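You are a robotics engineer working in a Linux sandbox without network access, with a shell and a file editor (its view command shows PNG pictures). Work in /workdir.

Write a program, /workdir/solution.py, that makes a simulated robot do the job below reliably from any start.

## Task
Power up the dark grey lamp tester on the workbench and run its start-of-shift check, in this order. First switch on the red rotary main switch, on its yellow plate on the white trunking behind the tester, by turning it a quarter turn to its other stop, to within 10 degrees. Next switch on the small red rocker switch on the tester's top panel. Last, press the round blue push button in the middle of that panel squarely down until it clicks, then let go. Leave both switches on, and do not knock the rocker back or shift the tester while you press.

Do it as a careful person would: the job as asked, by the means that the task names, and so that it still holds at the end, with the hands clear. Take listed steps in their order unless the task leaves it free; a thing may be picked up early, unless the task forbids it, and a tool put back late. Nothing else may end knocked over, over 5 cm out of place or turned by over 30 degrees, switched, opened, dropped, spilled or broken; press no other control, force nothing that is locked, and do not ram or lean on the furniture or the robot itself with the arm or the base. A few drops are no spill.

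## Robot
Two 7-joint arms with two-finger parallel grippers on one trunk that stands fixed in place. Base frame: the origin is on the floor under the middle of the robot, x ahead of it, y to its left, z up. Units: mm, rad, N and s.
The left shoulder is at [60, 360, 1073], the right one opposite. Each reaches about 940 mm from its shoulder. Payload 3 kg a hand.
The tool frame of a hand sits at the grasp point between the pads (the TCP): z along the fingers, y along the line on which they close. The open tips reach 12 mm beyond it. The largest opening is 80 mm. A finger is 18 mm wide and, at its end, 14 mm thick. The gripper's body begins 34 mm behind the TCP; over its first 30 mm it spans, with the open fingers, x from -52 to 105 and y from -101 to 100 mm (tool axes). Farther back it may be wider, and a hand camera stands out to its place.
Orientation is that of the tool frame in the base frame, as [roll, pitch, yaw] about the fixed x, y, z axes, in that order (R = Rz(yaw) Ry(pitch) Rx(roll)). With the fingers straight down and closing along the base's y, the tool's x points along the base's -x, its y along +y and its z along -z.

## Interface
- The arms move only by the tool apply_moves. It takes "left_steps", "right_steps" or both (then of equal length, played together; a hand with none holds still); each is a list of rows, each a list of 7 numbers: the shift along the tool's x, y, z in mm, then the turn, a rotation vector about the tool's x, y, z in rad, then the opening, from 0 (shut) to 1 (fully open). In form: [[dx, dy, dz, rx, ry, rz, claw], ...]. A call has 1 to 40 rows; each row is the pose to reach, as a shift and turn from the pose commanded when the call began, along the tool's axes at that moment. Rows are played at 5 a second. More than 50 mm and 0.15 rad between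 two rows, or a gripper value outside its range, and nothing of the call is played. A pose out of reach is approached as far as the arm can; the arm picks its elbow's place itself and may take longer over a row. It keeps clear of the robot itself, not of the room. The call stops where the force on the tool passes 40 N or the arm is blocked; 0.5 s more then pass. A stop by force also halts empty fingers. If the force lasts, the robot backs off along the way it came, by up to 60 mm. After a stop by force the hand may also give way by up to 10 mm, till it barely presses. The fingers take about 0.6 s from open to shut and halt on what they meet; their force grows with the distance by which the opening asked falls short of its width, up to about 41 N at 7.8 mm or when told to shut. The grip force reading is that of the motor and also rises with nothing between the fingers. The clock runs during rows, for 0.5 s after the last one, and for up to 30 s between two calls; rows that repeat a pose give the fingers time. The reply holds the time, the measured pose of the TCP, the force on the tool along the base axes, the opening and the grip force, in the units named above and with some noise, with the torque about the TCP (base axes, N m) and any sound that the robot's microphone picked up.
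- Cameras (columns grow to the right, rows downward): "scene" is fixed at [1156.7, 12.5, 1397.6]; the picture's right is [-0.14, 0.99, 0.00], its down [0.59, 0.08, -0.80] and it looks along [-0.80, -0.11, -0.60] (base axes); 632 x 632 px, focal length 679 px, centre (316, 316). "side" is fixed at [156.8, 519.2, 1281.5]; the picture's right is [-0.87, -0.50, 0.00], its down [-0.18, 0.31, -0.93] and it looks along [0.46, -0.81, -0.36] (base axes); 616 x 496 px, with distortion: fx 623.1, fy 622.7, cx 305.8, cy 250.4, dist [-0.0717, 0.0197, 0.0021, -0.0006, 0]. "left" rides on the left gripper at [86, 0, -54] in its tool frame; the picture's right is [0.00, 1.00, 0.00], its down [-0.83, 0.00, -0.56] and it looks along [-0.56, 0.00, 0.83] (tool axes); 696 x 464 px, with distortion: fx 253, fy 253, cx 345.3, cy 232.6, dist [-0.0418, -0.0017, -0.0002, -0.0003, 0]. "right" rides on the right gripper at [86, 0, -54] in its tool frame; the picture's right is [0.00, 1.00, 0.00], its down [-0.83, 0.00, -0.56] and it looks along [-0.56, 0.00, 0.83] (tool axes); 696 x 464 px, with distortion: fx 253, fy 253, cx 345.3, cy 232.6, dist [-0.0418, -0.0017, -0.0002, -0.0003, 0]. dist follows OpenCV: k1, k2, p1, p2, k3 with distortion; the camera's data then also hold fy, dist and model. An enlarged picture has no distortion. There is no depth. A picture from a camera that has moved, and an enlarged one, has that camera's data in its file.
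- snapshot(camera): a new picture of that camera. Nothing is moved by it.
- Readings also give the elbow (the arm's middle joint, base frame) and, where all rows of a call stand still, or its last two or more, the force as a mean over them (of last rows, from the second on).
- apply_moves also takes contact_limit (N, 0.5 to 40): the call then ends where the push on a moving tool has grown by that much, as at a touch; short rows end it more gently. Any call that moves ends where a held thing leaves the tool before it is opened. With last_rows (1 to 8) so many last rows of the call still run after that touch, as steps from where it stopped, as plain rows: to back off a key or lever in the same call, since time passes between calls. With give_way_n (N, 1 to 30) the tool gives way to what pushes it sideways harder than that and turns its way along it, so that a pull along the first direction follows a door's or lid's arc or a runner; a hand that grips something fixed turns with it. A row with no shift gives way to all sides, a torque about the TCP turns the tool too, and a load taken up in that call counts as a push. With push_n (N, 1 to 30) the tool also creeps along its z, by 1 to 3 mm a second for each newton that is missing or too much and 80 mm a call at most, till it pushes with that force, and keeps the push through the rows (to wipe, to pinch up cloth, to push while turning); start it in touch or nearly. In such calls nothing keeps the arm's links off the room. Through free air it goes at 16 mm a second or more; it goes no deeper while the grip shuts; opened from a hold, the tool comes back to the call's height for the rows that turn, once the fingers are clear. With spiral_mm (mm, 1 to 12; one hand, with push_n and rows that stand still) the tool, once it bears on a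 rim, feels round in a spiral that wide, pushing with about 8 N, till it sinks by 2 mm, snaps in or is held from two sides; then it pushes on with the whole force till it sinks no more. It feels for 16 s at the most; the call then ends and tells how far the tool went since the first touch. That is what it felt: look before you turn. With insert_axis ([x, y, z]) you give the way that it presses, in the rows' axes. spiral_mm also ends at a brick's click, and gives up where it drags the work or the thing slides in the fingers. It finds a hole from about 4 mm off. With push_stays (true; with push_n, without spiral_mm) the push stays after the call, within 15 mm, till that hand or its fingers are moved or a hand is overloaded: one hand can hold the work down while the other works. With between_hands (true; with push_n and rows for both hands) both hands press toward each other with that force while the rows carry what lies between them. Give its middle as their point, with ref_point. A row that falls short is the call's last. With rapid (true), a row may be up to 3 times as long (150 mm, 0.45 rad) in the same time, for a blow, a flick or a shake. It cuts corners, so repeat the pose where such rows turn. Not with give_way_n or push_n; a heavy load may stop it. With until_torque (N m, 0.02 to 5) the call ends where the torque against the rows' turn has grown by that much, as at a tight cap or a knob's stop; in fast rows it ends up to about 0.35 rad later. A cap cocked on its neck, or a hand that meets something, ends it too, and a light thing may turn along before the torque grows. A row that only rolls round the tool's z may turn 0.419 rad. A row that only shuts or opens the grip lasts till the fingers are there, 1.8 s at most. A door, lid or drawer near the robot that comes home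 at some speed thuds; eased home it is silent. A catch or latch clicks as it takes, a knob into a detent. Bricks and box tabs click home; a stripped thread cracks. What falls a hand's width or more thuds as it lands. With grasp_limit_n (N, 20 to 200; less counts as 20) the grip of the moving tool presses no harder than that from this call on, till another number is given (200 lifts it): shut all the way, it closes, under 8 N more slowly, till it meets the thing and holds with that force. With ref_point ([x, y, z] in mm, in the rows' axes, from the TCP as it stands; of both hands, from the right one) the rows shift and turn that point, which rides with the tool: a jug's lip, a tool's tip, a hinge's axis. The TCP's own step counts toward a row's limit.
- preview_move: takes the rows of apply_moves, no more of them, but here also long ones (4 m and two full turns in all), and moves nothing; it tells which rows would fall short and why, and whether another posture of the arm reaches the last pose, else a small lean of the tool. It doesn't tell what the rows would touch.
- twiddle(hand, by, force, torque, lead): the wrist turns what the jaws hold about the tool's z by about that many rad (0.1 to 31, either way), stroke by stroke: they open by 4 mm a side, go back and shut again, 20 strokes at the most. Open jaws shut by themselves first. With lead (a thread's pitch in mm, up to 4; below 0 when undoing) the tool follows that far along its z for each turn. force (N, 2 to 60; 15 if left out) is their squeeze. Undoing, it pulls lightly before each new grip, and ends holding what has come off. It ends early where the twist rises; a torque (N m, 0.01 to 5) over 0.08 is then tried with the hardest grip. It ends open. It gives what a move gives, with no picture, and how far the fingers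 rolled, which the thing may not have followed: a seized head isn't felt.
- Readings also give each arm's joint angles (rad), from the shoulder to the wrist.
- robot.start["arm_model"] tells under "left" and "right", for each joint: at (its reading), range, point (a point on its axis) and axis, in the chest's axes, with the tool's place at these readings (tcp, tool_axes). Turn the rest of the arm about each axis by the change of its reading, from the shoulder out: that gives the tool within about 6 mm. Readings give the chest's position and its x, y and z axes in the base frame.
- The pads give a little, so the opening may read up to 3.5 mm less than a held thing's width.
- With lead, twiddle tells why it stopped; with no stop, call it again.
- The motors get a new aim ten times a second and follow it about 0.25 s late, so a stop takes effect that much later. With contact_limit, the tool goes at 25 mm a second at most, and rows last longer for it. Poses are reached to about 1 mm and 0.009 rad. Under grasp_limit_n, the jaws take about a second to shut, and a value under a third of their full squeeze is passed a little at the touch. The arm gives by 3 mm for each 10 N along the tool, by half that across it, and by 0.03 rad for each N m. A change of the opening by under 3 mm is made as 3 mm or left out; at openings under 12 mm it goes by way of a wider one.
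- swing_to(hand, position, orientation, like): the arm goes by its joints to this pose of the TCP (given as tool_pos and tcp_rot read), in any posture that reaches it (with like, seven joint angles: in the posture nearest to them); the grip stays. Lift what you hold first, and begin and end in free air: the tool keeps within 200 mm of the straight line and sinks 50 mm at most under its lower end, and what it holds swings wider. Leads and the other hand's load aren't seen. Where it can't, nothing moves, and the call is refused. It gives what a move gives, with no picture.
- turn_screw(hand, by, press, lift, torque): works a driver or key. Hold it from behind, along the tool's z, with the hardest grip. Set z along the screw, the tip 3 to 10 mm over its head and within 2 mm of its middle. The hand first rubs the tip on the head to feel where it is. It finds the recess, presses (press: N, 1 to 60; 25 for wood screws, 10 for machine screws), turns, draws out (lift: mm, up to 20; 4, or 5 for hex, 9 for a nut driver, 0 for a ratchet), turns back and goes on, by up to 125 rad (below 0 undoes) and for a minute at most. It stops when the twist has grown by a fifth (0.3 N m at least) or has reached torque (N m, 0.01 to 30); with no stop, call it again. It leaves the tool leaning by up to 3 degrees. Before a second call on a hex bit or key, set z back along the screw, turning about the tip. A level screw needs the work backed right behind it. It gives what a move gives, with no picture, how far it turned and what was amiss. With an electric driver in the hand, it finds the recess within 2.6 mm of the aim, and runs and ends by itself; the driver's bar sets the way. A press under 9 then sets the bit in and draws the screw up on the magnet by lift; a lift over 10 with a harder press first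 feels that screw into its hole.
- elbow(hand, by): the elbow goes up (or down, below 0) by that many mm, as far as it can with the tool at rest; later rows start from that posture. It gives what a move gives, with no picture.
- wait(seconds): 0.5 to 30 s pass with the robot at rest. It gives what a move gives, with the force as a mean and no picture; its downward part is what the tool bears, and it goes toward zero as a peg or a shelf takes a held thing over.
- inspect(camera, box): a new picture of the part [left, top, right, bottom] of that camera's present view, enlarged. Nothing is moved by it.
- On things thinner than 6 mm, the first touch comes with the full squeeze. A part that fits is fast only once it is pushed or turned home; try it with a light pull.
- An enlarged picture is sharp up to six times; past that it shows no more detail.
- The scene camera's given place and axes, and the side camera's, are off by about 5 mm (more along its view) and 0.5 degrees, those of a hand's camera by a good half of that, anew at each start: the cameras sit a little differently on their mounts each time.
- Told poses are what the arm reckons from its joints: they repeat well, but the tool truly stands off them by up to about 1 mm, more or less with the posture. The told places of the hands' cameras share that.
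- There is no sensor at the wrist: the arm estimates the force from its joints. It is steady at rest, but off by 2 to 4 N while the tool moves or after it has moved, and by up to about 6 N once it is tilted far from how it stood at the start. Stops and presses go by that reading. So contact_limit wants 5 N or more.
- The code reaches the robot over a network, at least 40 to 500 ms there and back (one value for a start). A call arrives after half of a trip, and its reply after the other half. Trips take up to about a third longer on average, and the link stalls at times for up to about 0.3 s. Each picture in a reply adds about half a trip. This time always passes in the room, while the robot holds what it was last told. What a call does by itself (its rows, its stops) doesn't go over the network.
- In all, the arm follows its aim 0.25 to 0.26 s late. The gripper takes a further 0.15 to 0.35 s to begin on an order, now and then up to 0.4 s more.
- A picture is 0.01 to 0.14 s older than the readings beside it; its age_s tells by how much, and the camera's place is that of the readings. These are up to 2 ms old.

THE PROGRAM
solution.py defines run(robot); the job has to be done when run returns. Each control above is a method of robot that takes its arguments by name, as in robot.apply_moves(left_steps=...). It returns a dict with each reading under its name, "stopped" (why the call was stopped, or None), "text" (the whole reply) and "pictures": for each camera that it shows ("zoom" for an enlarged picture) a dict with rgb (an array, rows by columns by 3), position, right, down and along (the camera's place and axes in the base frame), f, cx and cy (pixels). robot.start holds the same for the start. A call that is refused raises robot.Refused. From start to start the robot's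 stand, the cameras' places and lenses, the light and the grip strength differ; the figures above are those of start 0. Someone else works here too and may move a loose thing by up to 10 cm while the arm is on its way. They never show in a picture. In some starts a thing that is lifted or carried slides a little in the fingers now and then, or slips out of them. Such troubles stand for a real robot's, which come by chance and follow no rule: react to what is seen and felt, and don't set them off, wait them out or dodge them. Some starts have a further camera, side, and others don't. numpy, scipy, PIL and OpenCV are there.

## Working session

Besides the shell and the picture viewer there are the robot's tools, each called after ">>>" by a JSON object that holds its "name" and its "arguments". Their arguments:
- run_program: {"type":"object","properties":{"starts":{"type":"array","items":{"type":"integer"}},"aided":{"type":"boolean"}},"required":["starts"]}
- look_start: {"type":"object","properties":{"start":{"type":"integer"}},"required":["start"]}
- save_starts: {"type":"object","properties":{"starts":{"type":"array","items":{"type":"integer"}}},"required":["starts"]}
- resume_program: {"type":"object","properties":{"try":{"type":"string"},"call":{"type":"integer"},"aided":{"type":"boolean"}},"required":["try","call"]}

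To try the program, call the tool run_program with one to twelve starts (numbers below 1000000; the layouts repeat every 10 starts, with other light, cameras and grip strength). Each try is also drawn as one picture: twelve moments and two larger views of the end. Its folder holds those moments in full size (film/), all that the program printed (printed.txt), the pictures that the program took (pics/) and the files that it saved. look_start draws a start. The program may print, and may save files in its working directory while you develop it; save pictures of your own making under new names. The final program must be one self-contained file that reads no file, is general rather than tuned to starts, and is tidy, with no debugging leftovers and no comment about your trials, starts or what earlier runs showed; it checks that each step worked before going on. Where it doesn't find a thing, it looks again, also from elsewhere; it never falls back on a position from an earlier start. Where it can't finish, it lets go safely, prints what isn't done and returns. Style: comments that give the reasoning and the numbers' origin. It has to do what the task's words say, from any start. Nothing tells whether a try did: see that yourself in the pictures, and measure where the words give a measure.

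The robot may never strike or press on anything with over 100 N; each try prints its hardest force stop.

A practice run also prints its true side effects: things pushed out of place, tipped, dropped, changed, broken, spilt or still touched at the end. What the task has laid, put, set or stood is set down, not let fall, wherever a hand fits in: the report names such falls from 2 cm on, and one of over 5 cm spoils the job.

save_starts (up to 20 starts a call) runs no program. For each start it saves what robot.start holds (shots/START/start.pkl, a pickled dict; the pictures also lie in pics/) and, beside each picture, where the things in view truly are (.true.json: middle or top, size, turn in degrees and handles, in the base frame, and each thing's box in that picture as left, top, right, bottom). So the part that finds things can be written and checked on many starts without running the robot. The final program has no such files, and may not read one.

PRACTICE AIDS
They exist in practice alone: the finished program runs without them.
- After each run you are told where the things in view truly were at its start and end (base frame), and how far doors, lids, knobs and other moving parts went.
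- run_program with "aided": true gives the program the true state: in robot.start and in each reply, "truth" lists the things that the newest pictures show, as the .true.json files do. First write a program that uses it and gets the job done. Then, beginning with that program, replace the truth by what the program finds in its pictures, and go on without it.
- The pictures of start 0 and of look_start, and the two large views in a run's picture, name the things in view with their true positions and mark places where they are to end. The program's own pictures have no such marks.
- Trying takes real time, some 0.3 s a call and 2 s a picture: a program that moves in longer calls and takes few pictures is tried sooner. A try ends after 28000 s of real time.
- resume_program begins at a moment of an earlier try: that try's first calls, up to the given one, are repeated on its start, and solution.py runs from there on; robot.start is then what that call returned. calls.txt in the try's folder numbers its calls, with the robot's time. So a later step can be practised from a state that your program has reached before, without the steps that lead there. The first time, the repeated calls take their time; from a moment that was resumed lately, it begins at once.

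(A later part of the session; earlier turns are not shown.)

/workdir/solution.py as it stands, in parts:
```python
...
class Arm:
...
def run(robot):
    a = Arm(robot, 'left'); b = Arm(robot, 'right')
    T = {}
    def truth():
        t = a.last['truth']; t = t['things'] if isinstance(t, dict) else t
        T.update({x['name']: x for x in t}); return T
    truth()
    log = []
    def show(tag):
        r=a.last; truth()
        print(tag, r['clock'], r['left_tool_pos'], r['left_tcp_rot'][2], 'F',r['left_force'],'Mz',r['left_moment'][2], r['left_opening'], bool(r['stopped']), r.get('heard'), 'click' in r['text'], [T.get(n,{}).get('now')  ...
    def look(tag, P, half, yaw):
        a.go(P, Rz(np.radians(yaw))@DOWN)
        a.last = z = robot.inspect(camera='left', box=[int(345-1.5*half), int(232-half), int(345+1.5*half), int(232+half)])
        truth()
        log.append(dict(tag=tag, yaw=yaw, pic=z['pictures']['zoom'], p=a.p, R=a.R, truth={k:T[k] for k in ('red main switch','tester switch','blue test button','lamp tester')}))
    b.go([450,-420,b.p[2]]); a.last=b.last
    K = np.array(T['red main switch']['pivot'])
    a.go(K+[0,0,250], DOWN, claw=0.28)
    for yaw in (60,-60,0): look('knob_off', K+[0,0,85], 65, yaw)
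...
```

>>> {"name": "run_program", "arguments": {"starts": [1,2,3,4,5,6,7,8], "aided": true}}

```text
start 1: the program crashed; ended at 8 s after 4 calls; force stops 0; side effects: none; picture: runs/004_start1/film.png
truly, at the start (base frame, mm): red main switch middle [741.0, 125.0, 781.0], turned to 0.0 degrees (shut 0.0, open 90.0); tester switch middle [563.0, -50.0, 814.0], turned to -12.0 degrees (shut -12.0, open 12.0); blue test button middle [567.0, -5.0, 816.0], slid to -0.0 (shut 0.0, open 4.0); driver start lever middle [647.0, 607.0, 927.0], turned to -0.0 degrees (shut 0.0, open 4.0); black screw middle [580.0, 280.0, 766.0], turned -142.0 degrees; blue parts tray middle [585.0, 265.0, 774.0], turned -90.0 degrees; black screw middle [610.0, 280.0, 766.0], turned 75.0 degrees; black screw middle [550.0, 280.0, 766.0], turned 0.0 degrees; black screw middle [580.0, 252.0, 766.0], turned -33.0 degrees; black screw middle [610.0, 252.0, 766.0], turned -176.0 degrees; black screw middle [550.0, 252.0, 766.0], turned 109.0 degrees; electric screwdriver middle [633.0, 620.0, 944.0], turned -95.0 degrees; yellow parts tray middle [585.0, 165.0, 774.0], turned -90.0 degrees; water bottle middle [955.0, 416.0, 1200.0], turned -128.0 degrees; lamp tester middle [575.0, 0.0, 789.0], turned -90.0 degrees; tester plug middle [742.0, -60.0, 785.0], turned -90.0 degrees
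truly, at the end (base frame, mm): red main switch middle [741.0, 125.0, 781.0], turned to 0.0 degrees (shut 0.0, open 90.0); tester switch middle [563.0, -50.0, 814.0], turned to -12.0 degrees (shut -12.0, open 12.0); blue test button middle [567.0, -5.0, 816.0], slid to -0.0 (shut 0.0, open 4.0); tester cord middle [669.0, 21.0, 772.0]; yellow parts tray middle [585.0, 165.0, 774.0], turned -90.0 degrees; tester plug middle [742.0, -60.0, 785.0], turned -90.0 degrees; black screw middle [610.0, 252.0, 766.0], turned -176.0 degrees; lamp tester middle [575.0, 0.0, 789.0], turned -90.0 degrees; black screw middle [610.0, 280.0, 766.0], turned 75.0 degrees; black screw middle [580.0, 252.0, 766.0], turned -33.0 degrees; blue parts tray middle [585.0, 265.0, 774.0], turned -90.0 degrees; black screw middle [580.0, 280.0, 766.0], turned -142.0 degrees; black screw middle [550.0, 252.0, 766.0], turned 109.0 degrees; black screw middle [550.0, 280.0, 766.0], turned 0.0 degrees; screwdriver cord middle [823.0, 483.0, 801.0]; screw feeder middle [900.0, 495.0, 833.0], turned -90.0 degrees
truly, parts that move: red main switch turns from 0 (shut) to 90 (open) degrees: 0 at the start, 0 to 0 on the way, 0 at the end; tester switch turns from -12 (shut) to 12 (open) degrees: -12 at the start, -12 to -12 on the way, -12 at the end; blue test button slides from 0 (shut) to 4 (open) mm: -0 at the start, -0 to -0 on the way, -0 at the end; driver start lever turns from 0 (shut) to 4 (open) degrees: -0 at the start, -0 to -0 on the way, -0 at the end; torque ring turns from 0 (shut) to 180 (open) degrees: 90 at the start, 90 to 90 on the way, 90 at the end; feeder switch turns from -12 (shut) to 12 (open) degrees: -12 at the start, -12 to -12 on the way, -12 at the end; feeder speed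 knob turns from 0 (shut) to 180 (open) degrees: 0 at the start, 0 to 0 on the way, 0 at the end
Traceback (most recent call last):
  File "solution.py", line 55, in run
    for yaw in (60,-60,0): look('knob_off', K+[0,0,85], 65, yaw)
                           ~~~~^^^^^^^^^^^^^^^^^^^^^^^^^^^^^^^^^
  File "solution.py", line 51, in look
    log.append(dict(tag=tag, yaw=yaw, pic=z['pictures']['zoom'], p=a.p, R=a.R, truth={k:T[k] for k in ('red main switch','tester switch','blue test button','lamp tester')}))
                                                                   ^^^
  File "solution.py", line 12, in p
    def p(s): return np.array(s.last[s.hand+'_tool_pos'], float)
                              ~~~~~~^^^^^^^^^^^^^^^^^^^^
KeyError: 'left_tool_pos'

start 2: the program crashed; ended at 7 s after 4 calls; force stops 0; side effects: none; picture: runs/004_start2/film.png
truly, at the start (base frame, mm): red main switch middle [741.0, 75.0, 781.0], turned to 0.0 degrees (shut 0.0, open 90.0); tester switch middle [563.0, -100.0, 814.0], turned to -12.0 degrees (shut -12.0, open 12.0); blue test button middle [567.0, -55.0, 816.0], slid to -0.0 (shut 0.0, open 4.0); black screw middle [550.0, 202.0, 766.0], turned 109.0 degrees; black screw middle [580.0, 202.0, 766.0], turned -33.0 degrees; yellow parts tray middle [585.0, 115.0, 774.0], turned -90.0 degrees; black screw middle [550.0, 230.0, 766.0], turned 0.0 degrees; blue parts tray middle [585.0, 215.0, 774.0], turned -90.0 degrees; black screw middle [580.0, 230.0, 766.0], turned -142.0 degrees; black screw middle [610.0, 202.0, 766.0], turned -176.0 degrees; black screw middle [610.0, 230.0, 766.0], turned 75.0 degrees; lamp tester middle [575.0, -50.0, 789.0], turned -90.0 degrees
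truly, at the end (base frame, mm): red main switch middle [741.0, 75.0, 781.0], turned to 0.0 degrees (shut 0.0, open 90.0); tester switch middle [563.0, -100.0, 814.0], turned to -12.0 degrees (shut -12.0, open 12.0); blue test button middle [567.0, -55.0, 816.0], slid to -0.0 (shut 0.0, open 4.0); tester cord middle [669.0, -29.0, 772.0]; yellow parts tray middle [585.0, 115.0, 774.0], turned -90.0 degrees; tester plug middle [742.0, -110.0, 785.0], turned -90.0 degrees; black screw middle [610.0, 202.0, 766.0], turned -176.0 degrees; lamp tester middle [575.0, -50.0, 789.0], turned -90.0 degrees; black screw middle [610.0, 230.0, 766.0], turned 75.0 degrees; black screw middle [580.0, 202.0, 766.0], turned -33.0 degrees; blue parts tray middle [585.0, 215.0, 774.0], turned -90.0 degrees; black screw middle [580.0, 230.0, 766.0], turned -142.0 degrees; black screw middle [550.0, 202.0, 766.0], turned 109.0 degrees; black screw middle [550.0, 230.0, 766.0], turned 0.0 degrees; screwdriver cord middle [823.0, 433.0, 801.0]; screw feeder middle [900.0, 445.0, 833.0], turned -90.0 degrees
truly, parts that move: red main switch turns from 0 (shut) to 90 (open) degrees: 0 at the start, 0 to 0 on the way, 0 at the end; tester switch turns from -12 (shut) to 12 (open) degrees: -12 at the start, -12 to -12 on the way, -12 at the end; blue test button slides from 0 (shut) to 4 (open) mm: -0 at the start, -0 to -0 on the way, -0 at the end; feeder speed knob turns from 0 (shut) to 180 (open) degrees: 0 at the start, 0 to 0 on the way, 0 at the end
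Traceback (most recent call last):
  File "solution.py", line 55, in run
    for yaw in (60,-60,0): look('knob_off', K+[0,0,85], 65, yaw)
                           ~~~~^^^^^^^^^^^^^^^^^^^^^^^^^^^^^^^^^
  File "solution.py", line 51, in look
    log.append(dict(tag=tag, yaw=yaw, pic=z['pictures']['zoom'], p=a.p, R=a.R, truth={k:T[k] for k in ('red main switch','tester switch','blue test button','lamp tester')}))
                                                                   ^^^
  File "solution.py", line 12, in p
    def p(s): return np.array(s.last[s.hand+'_tool_pos'], float)
                              ~~~~~~^^^^^^^^^^^^^^^^^^^^
KeyError: 'left_tool_pos'

start 3: the program crashed; ended at 8 s after 4 calls; force stops 0; side effects: none; picture: runs/004_start3/film.png
truly, at the start (base frame, mm): red main switch middle [741.0, 25.0, 781.0], turned to 0.0 degrees (shut 0.0, open 90.0); tester switch middle [563.0, -150.0, 814.0], turned to -12.0 degrees (shut -12.0, open 12.0); blue test button middle [567.0, -105.0, 816.0], slid to -0.0 (shut 0.0, open 4.0); blue parts tray middle [585.0, 165.0, 774.0], turned -90.0 degrees; black screw middle [580.0, 152.0, 766.0], turned -33.0 degrees; black screw middle [580.0, 180.0, 766.0], turned -142.0 degrees; yellow parts tray middle [585.0, 65.0, 774.0], turned -90.0 degrees; black screw middle [550.0, 180.0, 766.0], turned 0.0 degrees; water bottle middle [955.0, 316.0, 1200.0], turned -128.0 degrees; tester plug middle [742.0, -160.0, 785.0], turned -90.0 degrees; lamp tester middle [575.0, -100.0, 789.0], turned -90.0 degrees; tester cord middle [669.0, -79.0, 772.0]; driver start lever middle [647.0, 508.0, 927.0], turned to -0.0 degrees (shut 0.0, open 4.0)
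truly, at the end (base frame, mm): red main switch middle [741.0, 25.0, 781.0], turned to 0.0 degrees (shut 0.0, open 90.0); tester switch middle [563.0, -150.0, 814.0], turned to -12.0 degrees (shut -12.0, open 12.0); blue test button middle [567.0, -105.0, 816.0], slid to -0.0 (shut 0.0, open 4.0); tester cord middle [669.0, -79.0, 772.0]; yellow parts tray middle [585.0, 65.0, 774.0], turned -90.0 degrees; tester plug middle [742.0, -160.0, 785.0], turned -90.0 degrees; lamp tester middle [575.0, -100.0, 789.0], turned -90.0 degrees; black screw middle [580.0, 152.0, 766.0], turned -33.0 degrees; blue parts tray middle [585.0, 165.0, 774.0], turned -90.0 degrees; black screw middle [580.0, 180.0, 766.0], turned -142.0 degrees; black screw middle [550.0, 180.0, 766.0], turned 0.0 degrees; screwdriver cord middle [823.0, 383.0, 801.0]; screw feeder middle [900.0, 395.0, 833.0], turned -90.0 degrees; white connector middle [1034.0, 313.0, 766.0], turned 176.0 degrees
truly, parts that move: red main switch turns from 0 (shut) to 90 (open) degrees: 0 at the start, 0 to 0 on the way, 0 at the end; tester switch turns from -12 (shut) to 12 (open) degrees: -12 at the start, -12 to -12 on the way, -12 at the end; blue test button slides from 0 (shut) to 4 (open) mm: -0 at the start, -0 to -0 on the way, -0 at the end; driver start lever turns from 0 (shut) to 4 (open) degrees: -0 at the start, -0 to -0 on the way, -0 at the end; feeder switch turns from -12 (shut) to 12 (open) degrees: -12 at the start, -12 to -12 on the way, -12 at the end; feeder speed knob turns from 0 (shut) to 180 (open) degrees: 0 at the start, 0 to 0 on the way, 0 at the end
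Traceback (most recent call last):
  File "solution.py", line 55, in run
    for yaw in (60,-60,0): look('knob_off', K+[0,0,85], 65, yaw)
                           ~~~~^^^^^^^^^^^^^^^^^^^^^^^^^^^^^^^^^
  File "solution.py", line 51, in look
    log.append(dict(tag=tag, yaw=yaw, pic=z['pictures']['zoom'], p=a.p, R=a.R, truth={k:T[k] for k in ('red main switch','tester switch','blue test button','lamp tester')}))
                                                                   ^^^
  File "solution.py", line 12, in p
    def p(s): return np.array(s.last[s.hand+'_tool_pos'], float)
                              ~~~~~~^^^^^^^^^^^^^^^^^^^^
KeyError: 'left_tool_pos'

start 4: the program crashed; ended at 9 s after 4 calls; force stops 0; side effects: none; picture: runs/004_start4/film.png
truly, at the start (base frame, mm): red main switch middle [741.0, 125.0, 781.0], turned to 0.0 degrees (shut 0.0, open 90.0); tester switch middle [563.0, -50.0, 814.0], turned to -12.0 degrees (shut -12.0, open 12.0); blue test button middle [567.0, -5.0, 816.0], slid to -0.0 (shut 0.0, open 4.0); blue parts tray middle [585.0, 265.0, 774.0], turned -90.0 degrees; black screw middle [580.0, 252.0, 766.0], turned -33.0 degrees; black screw middle [610.0, 280.0, 766.0], turned 75.0 degrees; black screw middle [610.0, 252.0, 766.0], turned -176.0 degrees; black screw middle [550.0, 252.0, 766.0], turned 109.0 degrees; yellow parts tray middle [585.0, 165.0, 774.0], turned -90.0 degrees; lamp tester middle [575.0, 0.0, 789.0], turned -90.0 degrees; tester plug middle [742.0, -60.0, 785.0], turned -90.0 degrees; driver start lever middle [647.0, 607.0, 927.0], turned to -0.0 degrees (shut 0.0, open 4.0); electric screwdriver middle [633.0, 620.0, 944.0], turned -95.0 degrees; tester cord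 middle [669.0, 21.0, 772.0]; water bottle middle [955.0, 416.0, 1200.0], turned -128.0 degrees; screwdriver cord middle [823.0, 483.0, 801.0]
truly, at the end (base frame, mm): red main switch middle [741.0, 125.0, 781.0], turned to 0.0 degrees (shut 0.0, open 90.0); tester switch middle [563.0, -50.0, 814.0], turned to -12.0 degrees (shut -12.0, open 12.0); blue test button middle [567.0, -5.0, 816.0], slid to -0.0 (shut 0.0, open 4.0); tester cord middle [669.0, 21.0, 772.0]; yellow parts tray middle [585.0, 165.0, 774.0], turned -90.0 degrees; tester plug middle [742.0, -60.0, 785.0], turned -90.0 degrees; lamp tester middle [575.0, 0.0, 789.0], turned -90.0 degrees; blue parts tray middle [585.0, 265.0, 774.0], turned -90.0 degrees; black screw middle [550.0, 252.0, 766.0], turned 109.0 degrees; feeder switch middle [871.0, 428.0, 800.0], turned to -12.0 degrees (shut -12.0, open 12.0); feeder speed knob middle [931.0, 423.0, 805.0], turned to 0.0 degrees (shut 0.0, open 180.0); screwdriver cord middle [823.0, 483.0, 801.0]; screw feeder middle [900.0, 495.0, 833.0], turned -90.0 degrees; white connector middle [1034.0, 413.0, 766.0], turned 176.0 degrees
truly, parts that move: red main switch turns from 0 (shut) to 90 (open) degrees: 0 at the start, 0 to 0 on the way, 0 at the end; tester switch turns from -12 (shut) to 12 (open) degrees: -12 at the start, -12 to -12 on the way, -12 at the end; blue test button slides from 0 (shut) to 4 (open) mm: -0 at the start, -0 to -0 on the way, -0 at the end; driver start lever turns from 0 (shut) to 4 (open) degrees: -0 at the start, -0 to -0 on the way, -0 at the end; torque ring turns from 0 (shut) to 180 (open) degrees: 90 at the start, 90 to 90 on the way, 90 at the end; feeder switch turns from -12 (shut) to 12 (open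) degrees: -12 at the start, -12 to -12 on the way, -12 at the end; feeder speed knob turns from 0 (shut) to 180 (open) degrees: 0 at the start, 0 to 0 on the way, 0 at the end
Traceback (most recent call last):
  File "solution.py", line 55, in run
    for yaw in (60,-60,0): look('knob_off', K+[0,0,85], 65, yaw)
                           ~~~~^^^^^^^^^^^^^^^^^^^^^^^^^^^^^^^^^
  File "solution.py", line 51, in look
    log.append(dict(tag=tag, yaw=yaw, pic=z['pictures']['zoom'], p=a.p, R=a.R, truth={k:T[k] for k in ('red main switch','tester switch','blue test button','lamp tester')}))
                                                                   ^^^
  File "solution.py", line 12, in p
    def p(s): return np.array(s.last[s.hand+'_tool_pos'], float)
                              ~~~~~~^^^^^^^^^^^^^^^^^^^^
KeyError: 'left_tool_pos'

start 5: the program crashed; ended at 8 s after 4 calls; force stops 0; side effects: none; picture: runs/004_start5/film.png
truly, at the start (base frame, mm): red main switch middle [741.0, 75.0, 781.0], turned to 0.0 degrees (shut 0.0, open 90.0); tester switch middle [563.0, -100.0, 814.0], turned to -12.0 degrees (shut -12.0, open 12.0); blue test button middle [567.0, -55.0, 816.0], slid to -0.0 (shut 0.0, open 4.0); blue parts tray middle [585.0, 215.0, 774.0], turned -90.0 degrees; yellow parts tray middle [585.0, 115.0, 774.0], turned -90.0 degrees; lamp tester middle [575.0, -50.0, 789.0], turned -90.0 degrees; tester plug middle [742.0, -110.0, 785.0], turned -90.0 degrees; driver start lever middle [647.0, 558.0, 927.0], turned to -0.0 degrees (shut 0.0, open 4.0); tester cord middle [669.0, -29.0, 772.0]; electric screwdriver middle [633.0, 570.0, 944.0], turned -95.0 degrees
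truly, at the end (base frame, mm): red main switch middle [741.0, 75.0, 781.0], turned to 0.0 degrees (shut 0.0, open 90.0); tester switch middle [563.0, -100.0, 814.0], turned to -12.0 degrees (shut -12.0, open 12.0); blue test button middle [567.0, -55.0, 816.0], slid to -0.0 (shut 0.0, open 4.0); tester cord middle [669.0, -29.0, 772.0]; yellow parts tray middle [585.0, 115.0, 774.0], turned -90.0 degrees; tester plug middle [742.0, -110.0, 785.0], turned -90.0 degrees; lamp tester middle [575.0, -50.0, 789.0], turned -90.0 degrees; blue parts tray middle [585.0, 215.0, 774.0], turned -90.0 degrees; screwdriver cord middle [823.0, 433.0, 801.0]; screw feeder middle [900.0, 445.0, 833.0], turned -90.0 degrees; white connector middle [1034.0, 363.0, 766.0], turned 176.0 degrees
truly, parts that move: red main switch turns from 0 (shut) to 90 (open) degrees: 0 at the start, 0 to 0 on the way, 0 at the end; tester switch turns from -12 (shut) to 12 (open) degrees: -12 at the start, -12 to -12 on the way, -12 at the end; blue test button slides from 0 (shut) to 4 (open) mm: -0 at the start, -0 to -0 on the way, -0 at the end; driver start lever turns from 0 (shut) to 4 (open) degrees: -0 at the start, -0 to -0 on the way, -0 at the end; feeder switch turns from -12 (shut) to 12 (open) degrees: -12 at the start, -12 to -12 on the way, -12 at the end; feeder speed knob turns from 0 (shut) to 180 (open) degrees: 0 at the start, 0 to 0 on the way, 0 at the end
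Traceback (most recent call last):
  File "solution.py", line 55, in run
    for yaw in (60,-60,0): look('knob_off', K+[0,0,85], 65, yaw)
                           ~~~~^^^^^^^^^^^^^^^^^^^^^^^^^^^^^^^^^
  File "solution.py", line 51, in look
    log.append(dict(tag=tag, yaw=yaw, pic=z['pictures']['zoom'], p=a.p, R=a.R, truth={k:T[k] for k in ('red main switch','tester switch','blue test button','lamp tester')}))
                                                                   ^^^
  File "solution.py", line 12, in p
    def p(s): return np.array(s.last[s.hand+'_tool_pos'], float)
                              ~~~~~~^^^^^^^^^^^^^^^^^^^^
KeyError: 'left_tool_pos'

start 6: the program crashed; ended at 9 s after 4 calls; force stops 0; side effects: none; picture: runs/004_start6/film.png
truly, at the start (base frame, mm): red main switch middle [741.0, 25.0, 781.0], turned to 0.0 degrees (shut 0.0, open 90.0); tester switch middle [563.0, -150.0, 814.0], turned to -12.0 degrees (shut -12.0, open 12.0); blue test button middle [567.0, -105.0, 816.0], slid to -0.0 (shut 0.0, open 4.0); water bottle middle [955.0, 316.0, 1200.0], turned -128.0 degrees; tester plug middle [742.0, -160.0, 785.0], turned -90.0 degrees; driver start lever middle [647.0, 507.0, 927.0], turned to -0.0 degrees (shut 0.0, open 4.0); lamp tester middle [575.0, -100.0, 789.0], turned -90.0 degrees; blue parts tray middle [585.0, 165.0, 774.0], turned -90.0 degrees; electric screwdriver middle [633.0, 520.0, 944.0], turned -95.0 degrees; yellow parts tray middle [585.0, 65.0, 774.0], turned -90.0 degrees; tester cord middle [669.0, -79.0, 772.0]
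truly, at the end (base frame, mm): red main switch middle [741.0, 25.0, 781.0], turned to 0.0 degrees (shut 0.0, open 90.0); tester switch middle [563.0, -150.0, 814.0], turned to -12.0 degrees (shut -12.0, open 12.0); blue test button middle [567.0, -105.0, 816.0], slid to -0.0 (shut 0.0, open 4.0); tester cord middle [669.0, -79.0, 772.0]; yellow parts tray middle [585.0, 65.0, 774.0], turned -90.0 degrees; tester plug middle [742.0, -160.0, 785.0], turned -90.0 degrees; lamp tester middle [575.0, -100.0, 789.0], turned -90.0 degrees; blue parts tray middle [585.0, 165.0, 774.0], turned -90.0 degrees; screwdriver cord middle [823.0, 383.0, 801.0]; screw feeder middle [900.0, 395.0, 833.0], turned -90.0 degrees; white connector middle [1034.0, 313.0, 766.0], turned 176.0 degrees
truly, parts that move: red main switch turns from 0 (shut) to 90 (open) degrees: 0 at the start, 0 to 0 on the way, 0 at the end; tester switch turns from -12 (shut) to 12 (open) degrees: -12 at the start, -12 to -12 on the way, -12 at the end; blue test button slides from 0 (shut) to 4 (open) mm: -0 at the start, -0 to -0 on the way, -0 at the end; driver start lever turns from 0 (shut) to 4 (open) degrees: -0 at the start, -0 to -0 on the way, -0 at the end; feeder switch turns from -12 (shut) to 12 (open) degrees: -12 at the start, -12 to -12 on the way, -12 at the end; feeder speed knob turns from 0 (shut) to 180 (open) degrees: 0 at the start, 0 to 0 on the way, 0 at the end
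Traceback (most recent call last):
  File "solution.py", line 55, in run
    for yaw in (60,-60,0): look('knob_off', K+[0,0,85], 65, yaw)
                           ~~~~^^^^^^^^^^^^^^^^^^^^^^^^^^^^^^^^^
  File "solution.py", line 51, in look
    log.append(dict(tag=tag, yaw=yaw, pic=z['pictures']['zoom'], p=a.p, R=a.R, truth={k:T[k] for k in ('red main switch','tester switch','blue test button','lamp tester')}))
                                                                   ^^^
  File "solution.py", line 12, in p
    def p(s): return np.array(s.last[s.hand+'_tool_pos'], float)
                              ~~~~~~^^^^^^^^^^^^^^^^^^^^
KeyError: 'left_tool_pos'

start 7: the program crashed; ended at 9 s after 4 calls; force stops 0; side effects: none; picture: runs/004_start7/film.png
truly, at the start (base frame, mm): red main switch middle [741.0, 125.0, 781.0], turned to 0.0 degrees (shut 0.0, open 90.0); tester switch middle [563.0, -50.0, 814.0], turned to -12.0 degrees (shut -12.0, open 12.0); blue test button middle [567.0, -5.0, 816.0], slid to -0.0 (shut 0.0, open 4.0); driver start lever middle [647.0, 607.0, 927.0], turned to -0.0 degrees (shut 0.0, open 4.0); direction switch middle [639.0, 636.0, 971.0], slid to 0.0 (shut 0.0, open 7.0); electric screwdriver middle [633.0, 620.0, 944.0], turned -95.0 degrees; lamp tester middle [575.0, 0.0, 789.0], turned -90.0 degrees; blue parts tray middle [585.0, 265.0, 774.0], turned -90.0 degrees; tester plug middle [742.0, -60.0, 785.0], turned -90.0 degrees; yellow parts tray middle [585.0, 165.0, 774.0], turned -90.0 degrees; tester cord middle [669.0, 21.0, 772.0]; torque ring middle [632.0, 618.0, 834.0], turned to 90.0 degrees (shut 0.0, open 180.0); screwdriver cord middle [823.0, 483.0, 801.0]; feeder switch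 middle [871.0, 428.0, 800.0], turned to -12.0 degrees (shut -12.0, open 12.0); white film roll middle [920.0, 632.0, 1096.0], turned 180.0 degrees; driver bit middle [632.0, 617.0, 805.0], turned to 0.0 degrees (shut 0.0, open 360.0)
truly, at the end (base frame, mm): red main switch middle [741.0, 125.0, 781.0], turned to 0.0 degrees (shut 0.0, open 90.0); tester switch middle [563.0, -50.0, 814.0], turned to -12.0 degrees (shut -12.0, open 12.0); blue test button middle [567.0, -5.0, 816.0], slid to -0.0 (shut 0.0, open 4.0); tester cord middle [669.0, 21.0, 772.0]; yellow parts tray middle [585.0, 165.0, 774.0], turned -90.0 degrees; tester plug middle [742.0, -60.0, 785.0], turned -90.0 degrees; lamp tester middle [575.0, 0.0, 789.0], turned -90.0 degrees; blue parts tray middle [585.0, 265.0, 774.0], turned -90.0 degrees; screwdriver cord middle [823.0, 483.0, 801.0]; screw feeder middle [900.0, 495.0, 833.0], turned -90.0 degrees; white connector middle [1034.0, 413.0, 766.0], turned 176.0 degrees
truly, parts that move: red main switch turns from 0 (shut) to 90 (open) degrees: 0 at the start, 0 to 0 on the way, 0 at the end; tester switch turns from -12 (shut) to 12 (open) degrees: -12 at the start, -12 to -12 on the way, -12 at the end; blue test button slides from 0 (shut) to 4 (open) mm: -0 at the start, -0 to -0 on the way, -0 at the end; driver start lever turns from 0 (shut) to 4 (open) degrees: -0 at the start, -0 to -0 on the way, -0 at the end; direction switch slides from 0 (shut) to 7 (open) mm: 0 at the start, 0 to 0 on the way, 0 at the end; torque ring turns from 0 (shut) to 180 (open) degrees: 90 at the start, 90 to 90 on the way, 90 at the end; feeder switch turns from -12 (shut) to 12 (open) degrees: -12 at the start, -12 to -12 on the way, -12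 at the end; driver bit turns from 0 (shut) to 360 (open) degrees: 0 at the start, 0 to 0 on the way, 0 at the end
Traceback (most recent call last):
  File "solution.py", line 55, in run
    for yaw in (60,-60,0): look('knob_off', K+[0,0,85], 65, yaw)
                           ~~~~^^^^^^^^^^^^^^^^^^^^^^^^^^^^^^^^^
  File "solution.py", line 51, in look
    log.append(dict(tag=tag, yaw=yaw, pic=z['pictures']['zoom'], p=a.p, R=a.R, truth={k:T[k] for k in ('red main switch','tester switch','blue test button','lamp tester')}))
                                                                   ^^^
  File "solution.py", line 12, in p
    def p(s): return np.array(s.last[s.hand+'_tool_pos'], float)
                              ~~~~~~^^^^^^^^^^^^^^^^^^^^
KeyError: 'left_tool_pos'

start 8: the program crashed; ended at 8 s after 4 calls; force stops 0; side effects: none; picture: runs/004_start8/film.png
truly, at the start (base frame, mm): red main switch middle [741.0, 75.0, 781.0], turned to 0.0 degrees (shut 0.0, open 90.0); tester switch middle [563.0, -100.0, 814.0], turned to -12.0 degrees (shut -12.0, open 12.0); blue test button middle [567.0, -55.0, 816.0], slid to -0.0 (shut 0.0, open 4.0); water bottle middle [955.0, 366.0, 1200.0], turned -128.0 degrees; blue parts tray middle [585.0, 215.0, 774.0], turned -90.0 degrees; black screw middle [610.0, 202.0, 766.0], turned -176.0 degrees; black screw middle [610.0, 230.0, 766.0], turned 75.0 degrees; black screw middle [580.0, 202.0, 766.0], turned -33.0 degrees; black screw middle [580.0, 230.0, 766.0], turned -142.0 degrees; lamp tester middle [575.0, -50.0, 789.0], turned -90.0 degrees; black screw middle [550.0, 202.0, 766.0], turned 109.0 degrees; black screw middle [550.0, 230.0, 766.0], turned 0.0 degrees; yellow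 parts tray middle [585.0, 115.0, 774.0], turned -90.0 degrees; driver start lever middle [647.0, 557.0, 927.0], turned to -0.0 degrees (shut 0.0, open 4.0); tester plug middle [742.0, -110.0, 785.0], turned -90.0 degrees; electric screwdriver middle [633.0, 570.0, 944.0], turned -95.0 degrees
truly, at the end (base frame, mm): red main switch middle [741.0, 75.0, 781.0], turned to 0.0 degrees (shut 0.0, open 90.0); tester switch middle [563.0, -100.0, 814.0], turned to -12.0 degrees (shut -12.0, open 12.0); blue test button middle [567.0, -55.0, 816.0], slid to -0.0 (shut 0.0, open 4.0); tester cord middle [669.0, -29.0, 772.0]; yellow parts tray middle [585.0, 115.0, 774.0], turned -90.0 degrees; tester plug middle [742.0, -110.0, 785.0], turned -90.0 degrees; black screw middle [610.0, 202.0, 766.0], turned -176.0 degrees; lamp tester middle [575.0, -50.0, 789.0], turned -90.0 degrees; black screw middle [610.0, 230.0, 766.0], turned 75.0 degrees; black screw middle [580.0, 202.0, 766.0], turned -33.0 degrees; blue parts tray middle [585.0, 215.0, 774.0], turned -90.0 degrees; black screw middle [580.0, 230.0, 766.0], turned -142.0 degrees; black screw middle [550.0, 202.0, 766.0], turned 109.0 degrees; black screw middle [550.0, 230.0, 766.0], turned 0.0 degrees; screwdriver cord middle [823.0, 433.0, 801.0]; screw feeder middle [900.0, 445.0, 833.0], turned -90.0 degrees
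truly, parts that move: red main switch turns from 0 (shut) to 90 (open) degrees: 0 at the start, 0 to 0 on the way, 0 at the end; tester switch turns from -12 (shut) to 12 (open) degrees: -12 at the start, -12 to -12 on the way, -12 at the end; blue test button slides from 0 (shut) to 4 (open) mm: -0 at the start, -0 to -0 on the way, -0 at the end; driver start lever turns from 0 (shut) to 4 (open) degrees: -0 at the start, -0 to -0 on the way, -0 at the end; feeder switch turns from -12 (shut) to 12 (open) degrees: -12 at the start, -12 to -12 on the way, -12 at the end; feeder speed knob turns from 0 (shut) to 180 (open) degrees: 0 at the start, 0 to 0 on the way, 0 at the end
Traceback (most recent call last):
  File "solution.py", line 55, in run
    for yaw in (60,-60,0): look('knob_off', K+[0,0,85], 65, yaw)
                           ~~~~^^^^^^^^^^^^^^^^^^^^^^^^^^^^^^^^^
  File "solution.py", line 51, in look
    log.append(dict(tag=tag, yaw=yaw, pic=z['pictures']['zoom'], p=a.p, R=a.R, truth={k:T[k] for k in ('red main switch','tester switch','blue test button','lamp tester')}))
                                                                   ^^^
  File "solution.py", line 12, in p
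    def p(s): return np.array(s.last[s.hand+'_tool_pos'], float)
                              ~~~~~~^^^^^^^^^^^^^^^^^^^^
KeyError: 'left_tool_pos'
```

```bash
cd /workdir; python3 - <<'EOF'
s=open('solution.py').read()
s=s.replace("a.last = z = robot.inspect","z = robot.inspect")
s=s.replace("        truth()\n        log.append","        t=z['truth']; T.update({x['name']: x for x in (t['things'] if isinstance(t, dict) else t)})\n        log.append")
s=s.replace("    log = []\n","    log = []\n    out = open('out.txt','w')\n    import builtins\n    def print(*x): builtins.print(*x, file=out, flush=True)\n")
open('solution.py','w').write(s)
EOF
cp solution.py dev/collect.py
```

```text
(no output)
```

>>> {"name": "run_program", "arguments": {"starts": [6], "aided": true}}

```text
start 6: the program ran to its end; ended at 92 s after 54 calls; force stops 0; side effects: none; picture: runs/005_start6/film.png
truly, at the start (base frame, mm): red main switch middle [741.0, 25.0, 781.0], turned to 0.0 degrees (shut 0.0, open 90.0); tester switch middle [563.0, -150.0, 814.0], turned to -12.0 degrees (shut -12.0, open 12.0); blue test button middle [567.0, -105.0, 816.0], slid to -0.0 (shut 0.0, open 4.0); water bottle middle [955.0, 316.0, 1200.0], turned -128.0 degrees; tester plug middle [742.0, -160.0, 785.0], turned -90.0 degrees; driver start lever middle [647.0, 507.0, 927.0], turned to -0.0 degrees (shut 0.0, open 4.0); lamp tester middle [575.0, -100.0, 789.0], turned -90.0 degrees; blue parts tray middle [585.0, 165.0, 774.0], turned -90.0 degrees; electric screwdriver middle [633.0, 520.0, 944.0], turned -95.0 degrees; yellow parts tray middle [585.0, 65.0, 774.0], turned -90.0 degrees; tester cord middle [669.0, -79.0, 772.0]
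truly, at the end (base frame, mm): red main switch middle [741.0, 25.0, 781.0], turned to 89.1 degrees (shut 0.0, open 90.0); tester switch middle [563.0, -150.0, 814.0], turned to 12.0 degrees (shut -12.0, open 12.0); blue test button middle [567.0, -105.0, 816.0], slid to -0.0 (shut 0.0, open 4.0); lamp tester middle [575.0, -100.0, 789.0], turned -90.0 degrees; tester cord middle [669.0, -79.0, 772.0]; tester plug middle [742.0, -160.0, 785.0], turned -90.0 degrees; yellow parts tray middle [585.0, 65.0, 774.0], turned -90.0 degrees; blue parts tray middle [585.0, 165.0, 774.0], turned -90.0 degrees; tool drawer middle [367.0, 40.0, 555.0], slid to 0.0 (shut 0.0, open 270.0)
truly, parts that move: red main switch turns from 0 (shut) to 90 (open) degrees: 0 at the start, 0 to 89.1 on the way, 89.1 at the end; tester switch turns from -12 (shut) to 12 (open) degrees: -12 at the start, -12 to 12 on the way, 12 at the end; blue test button slides from 0 (shut) to 4 (open) mm: -0 at the start, -0 to 4 on the way, -0 at the end; driver start lever turns from 0 (shut) to 4 (open) degrees: -0 at the start, -0 to -0 on the way, -0 at the end; feeder switch turns from -12 (shut) to 12 (open) degrees: -12 at the start, -12 to -12 on the way, -12 at the end; feeder speed knob turns from 0 (shut) to 180 (open) degrees: 0 at the start, 0 to 0 on the way, 0 at the end; tool drawer slides from 0 (shut) to 270 (open) mm: 0 at the start, 0 to 0 on the way, 0 at the end
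```

```bash
cd /workdir; cat runs/005*/out.txt
```

```text
disc 21.3 [741.5, 25.0, 790.9] 3.14 F [-1.1, 0.9, 0.7] Mz -0.18 22.1 True None False [0.0, -12.0, -0.0]
grip 25.0 [741.5, 25.0, 792.9] 3.14 F [-1.6, 2.9, -0.2] Mz -0.24 8.0 False None False [0.1, -12.0, -0.0]
turn 27.2 [741.4, 24.9, 792.9] 2.424 F [-0.2, -0.6, -0.1] Mz -0.2 8.0 False None False [41.1, -12.0, -0.0]
turn 29.5 [741.3, 24.9, 792.9] 1.702 F [-0.3, -1.4, -1.0] Mz -0.12 8.0 False None False [82.5, -12.0, -0.0]
fine 30.9 [741.3, 24.9, 792.9] 1.674 F [-0.6, -0.4, -0.7] Mz -0.05 8.0 False None False [84.1, -12.0, -0.0]
fine 32.1 [741.3, 24.9, 792.9] 1.648 F [-0.5, -0.5, -0.6] Mz -0.1 8.0 False None False [85.6, -12.0, -0.0]
fine 33.4 [741.3, 24.9, 792.9] 1.612 F [-0.5, -1.5, -1.3] Mz -0.07 8.0 False click True [87.6, -12.0, -0.0]
over rocker 59.0 [575.9, -149.8, 831.5] -3.141 F [-1.0, -1.2, -0.8] Mz -0.09 0.0 False None False [89.1, -12.0, -0.0]
r1 60.2 [576.2, -150.0, 830.6] -3.141 F [-0.7, -0.7, -0.1] Mz -0.24 0.0 False None False [89.1, -12.0, -0.0]
r2 61.5 [576.3, -150.1, 830.2] -3.141 F [-0.9, -1.0, 1.6] Mz -0.24 0.0 False None False [89.1, -11.3, -0.0]
r3 62.8 [576.3, -150.1, 830.2] -3.141 F [-1.1, -0.4, 3.2] Mz -0.25 0.0 False None False [89.1, -11.3, -0.0]
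r4 64.1 [576.4, -150.1, 830.1] -3.141 F [-1.8, 0.4, 4.5] Mz -0.25 0.0 False None False [89.1, -10.8, -0.0]
r5 65.4 [576.9, -150.2, 829.1] -3.14 F [-0.8, -0.1, 4.4] Mz -0.22 0.0 False None False [89.1, -3.7, -0.0]
r6 66.8 [577.0, -150.1, 828.7] -3.14 F [0.5, -1.5, 5.0] Mz -0.17 0.0 False None False [89.1, -1.1, -0.0]
r7 68.2 [577.1, -150.0, 827.4] -3.14 F [-0.2, -0.1, 5.5] Mz -0.18 0.0 False click True [89.1, 12.0, -0.0]
over button 79.7 [567.4, -104.9, 834.3] -3.135 F [-1.0, -0.4, 0.2] Mz -0.13 0.0 False None False [89.1, 12.0, -0.0]
b1 81.0 [567.5, -105.0, 833.4] -3.135 F [-1.5, 0.4, 0.6] Mz -0.17 0.0 False None False [89.1, 12.0, -0.0]
b2 82.4 [567.5, -105.1, 833.0] -3.135 F [-1.4, 0.1, 1.3] Mz -0.16 0.0 False None False [89.1, 12.0, 0.5]
b3 83.7 [567.3, -105.1, 832.4] -3.135 F [-0.7, 0.0, 1.9] Mz -0.18 0.0 False None False [89.1, 12.0, 1.1]
b4 85.0 [567.3, -105.0, 831.1] -3.135 F [-1.3, 0.5, 1.4] Mz -0.15 0.0 False click True [89.1, 12.0, 2.4]
b5 86.3 [567.3, -105.0, 830.6] -3.135 F [-1.0, 0.4, 1.7] Mz -0.15 0.0 False None False [89.1, 12.0, 2.8]
b6 87.6 [567.4, -105.0, 829.5] -3.135 F [-1.1, 0.4, 1.9] Mz -0.05 0.0 False None False [89.1, 12.0, 4.0]
b7 89.0 [567.4, -105.0, 829.4] -3.135 F [-1.6, 1.0, 3.7] Mz -0.04 0.0 False None False [89.1, 12.0, 4.0]
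b8 90.4 [567.4, -105.0, 829.4] -3.135 F [-2.5, 1.6, 5.8] Mz -0.05 0.0 False None False [89.1, 12.0, 4.0]
```

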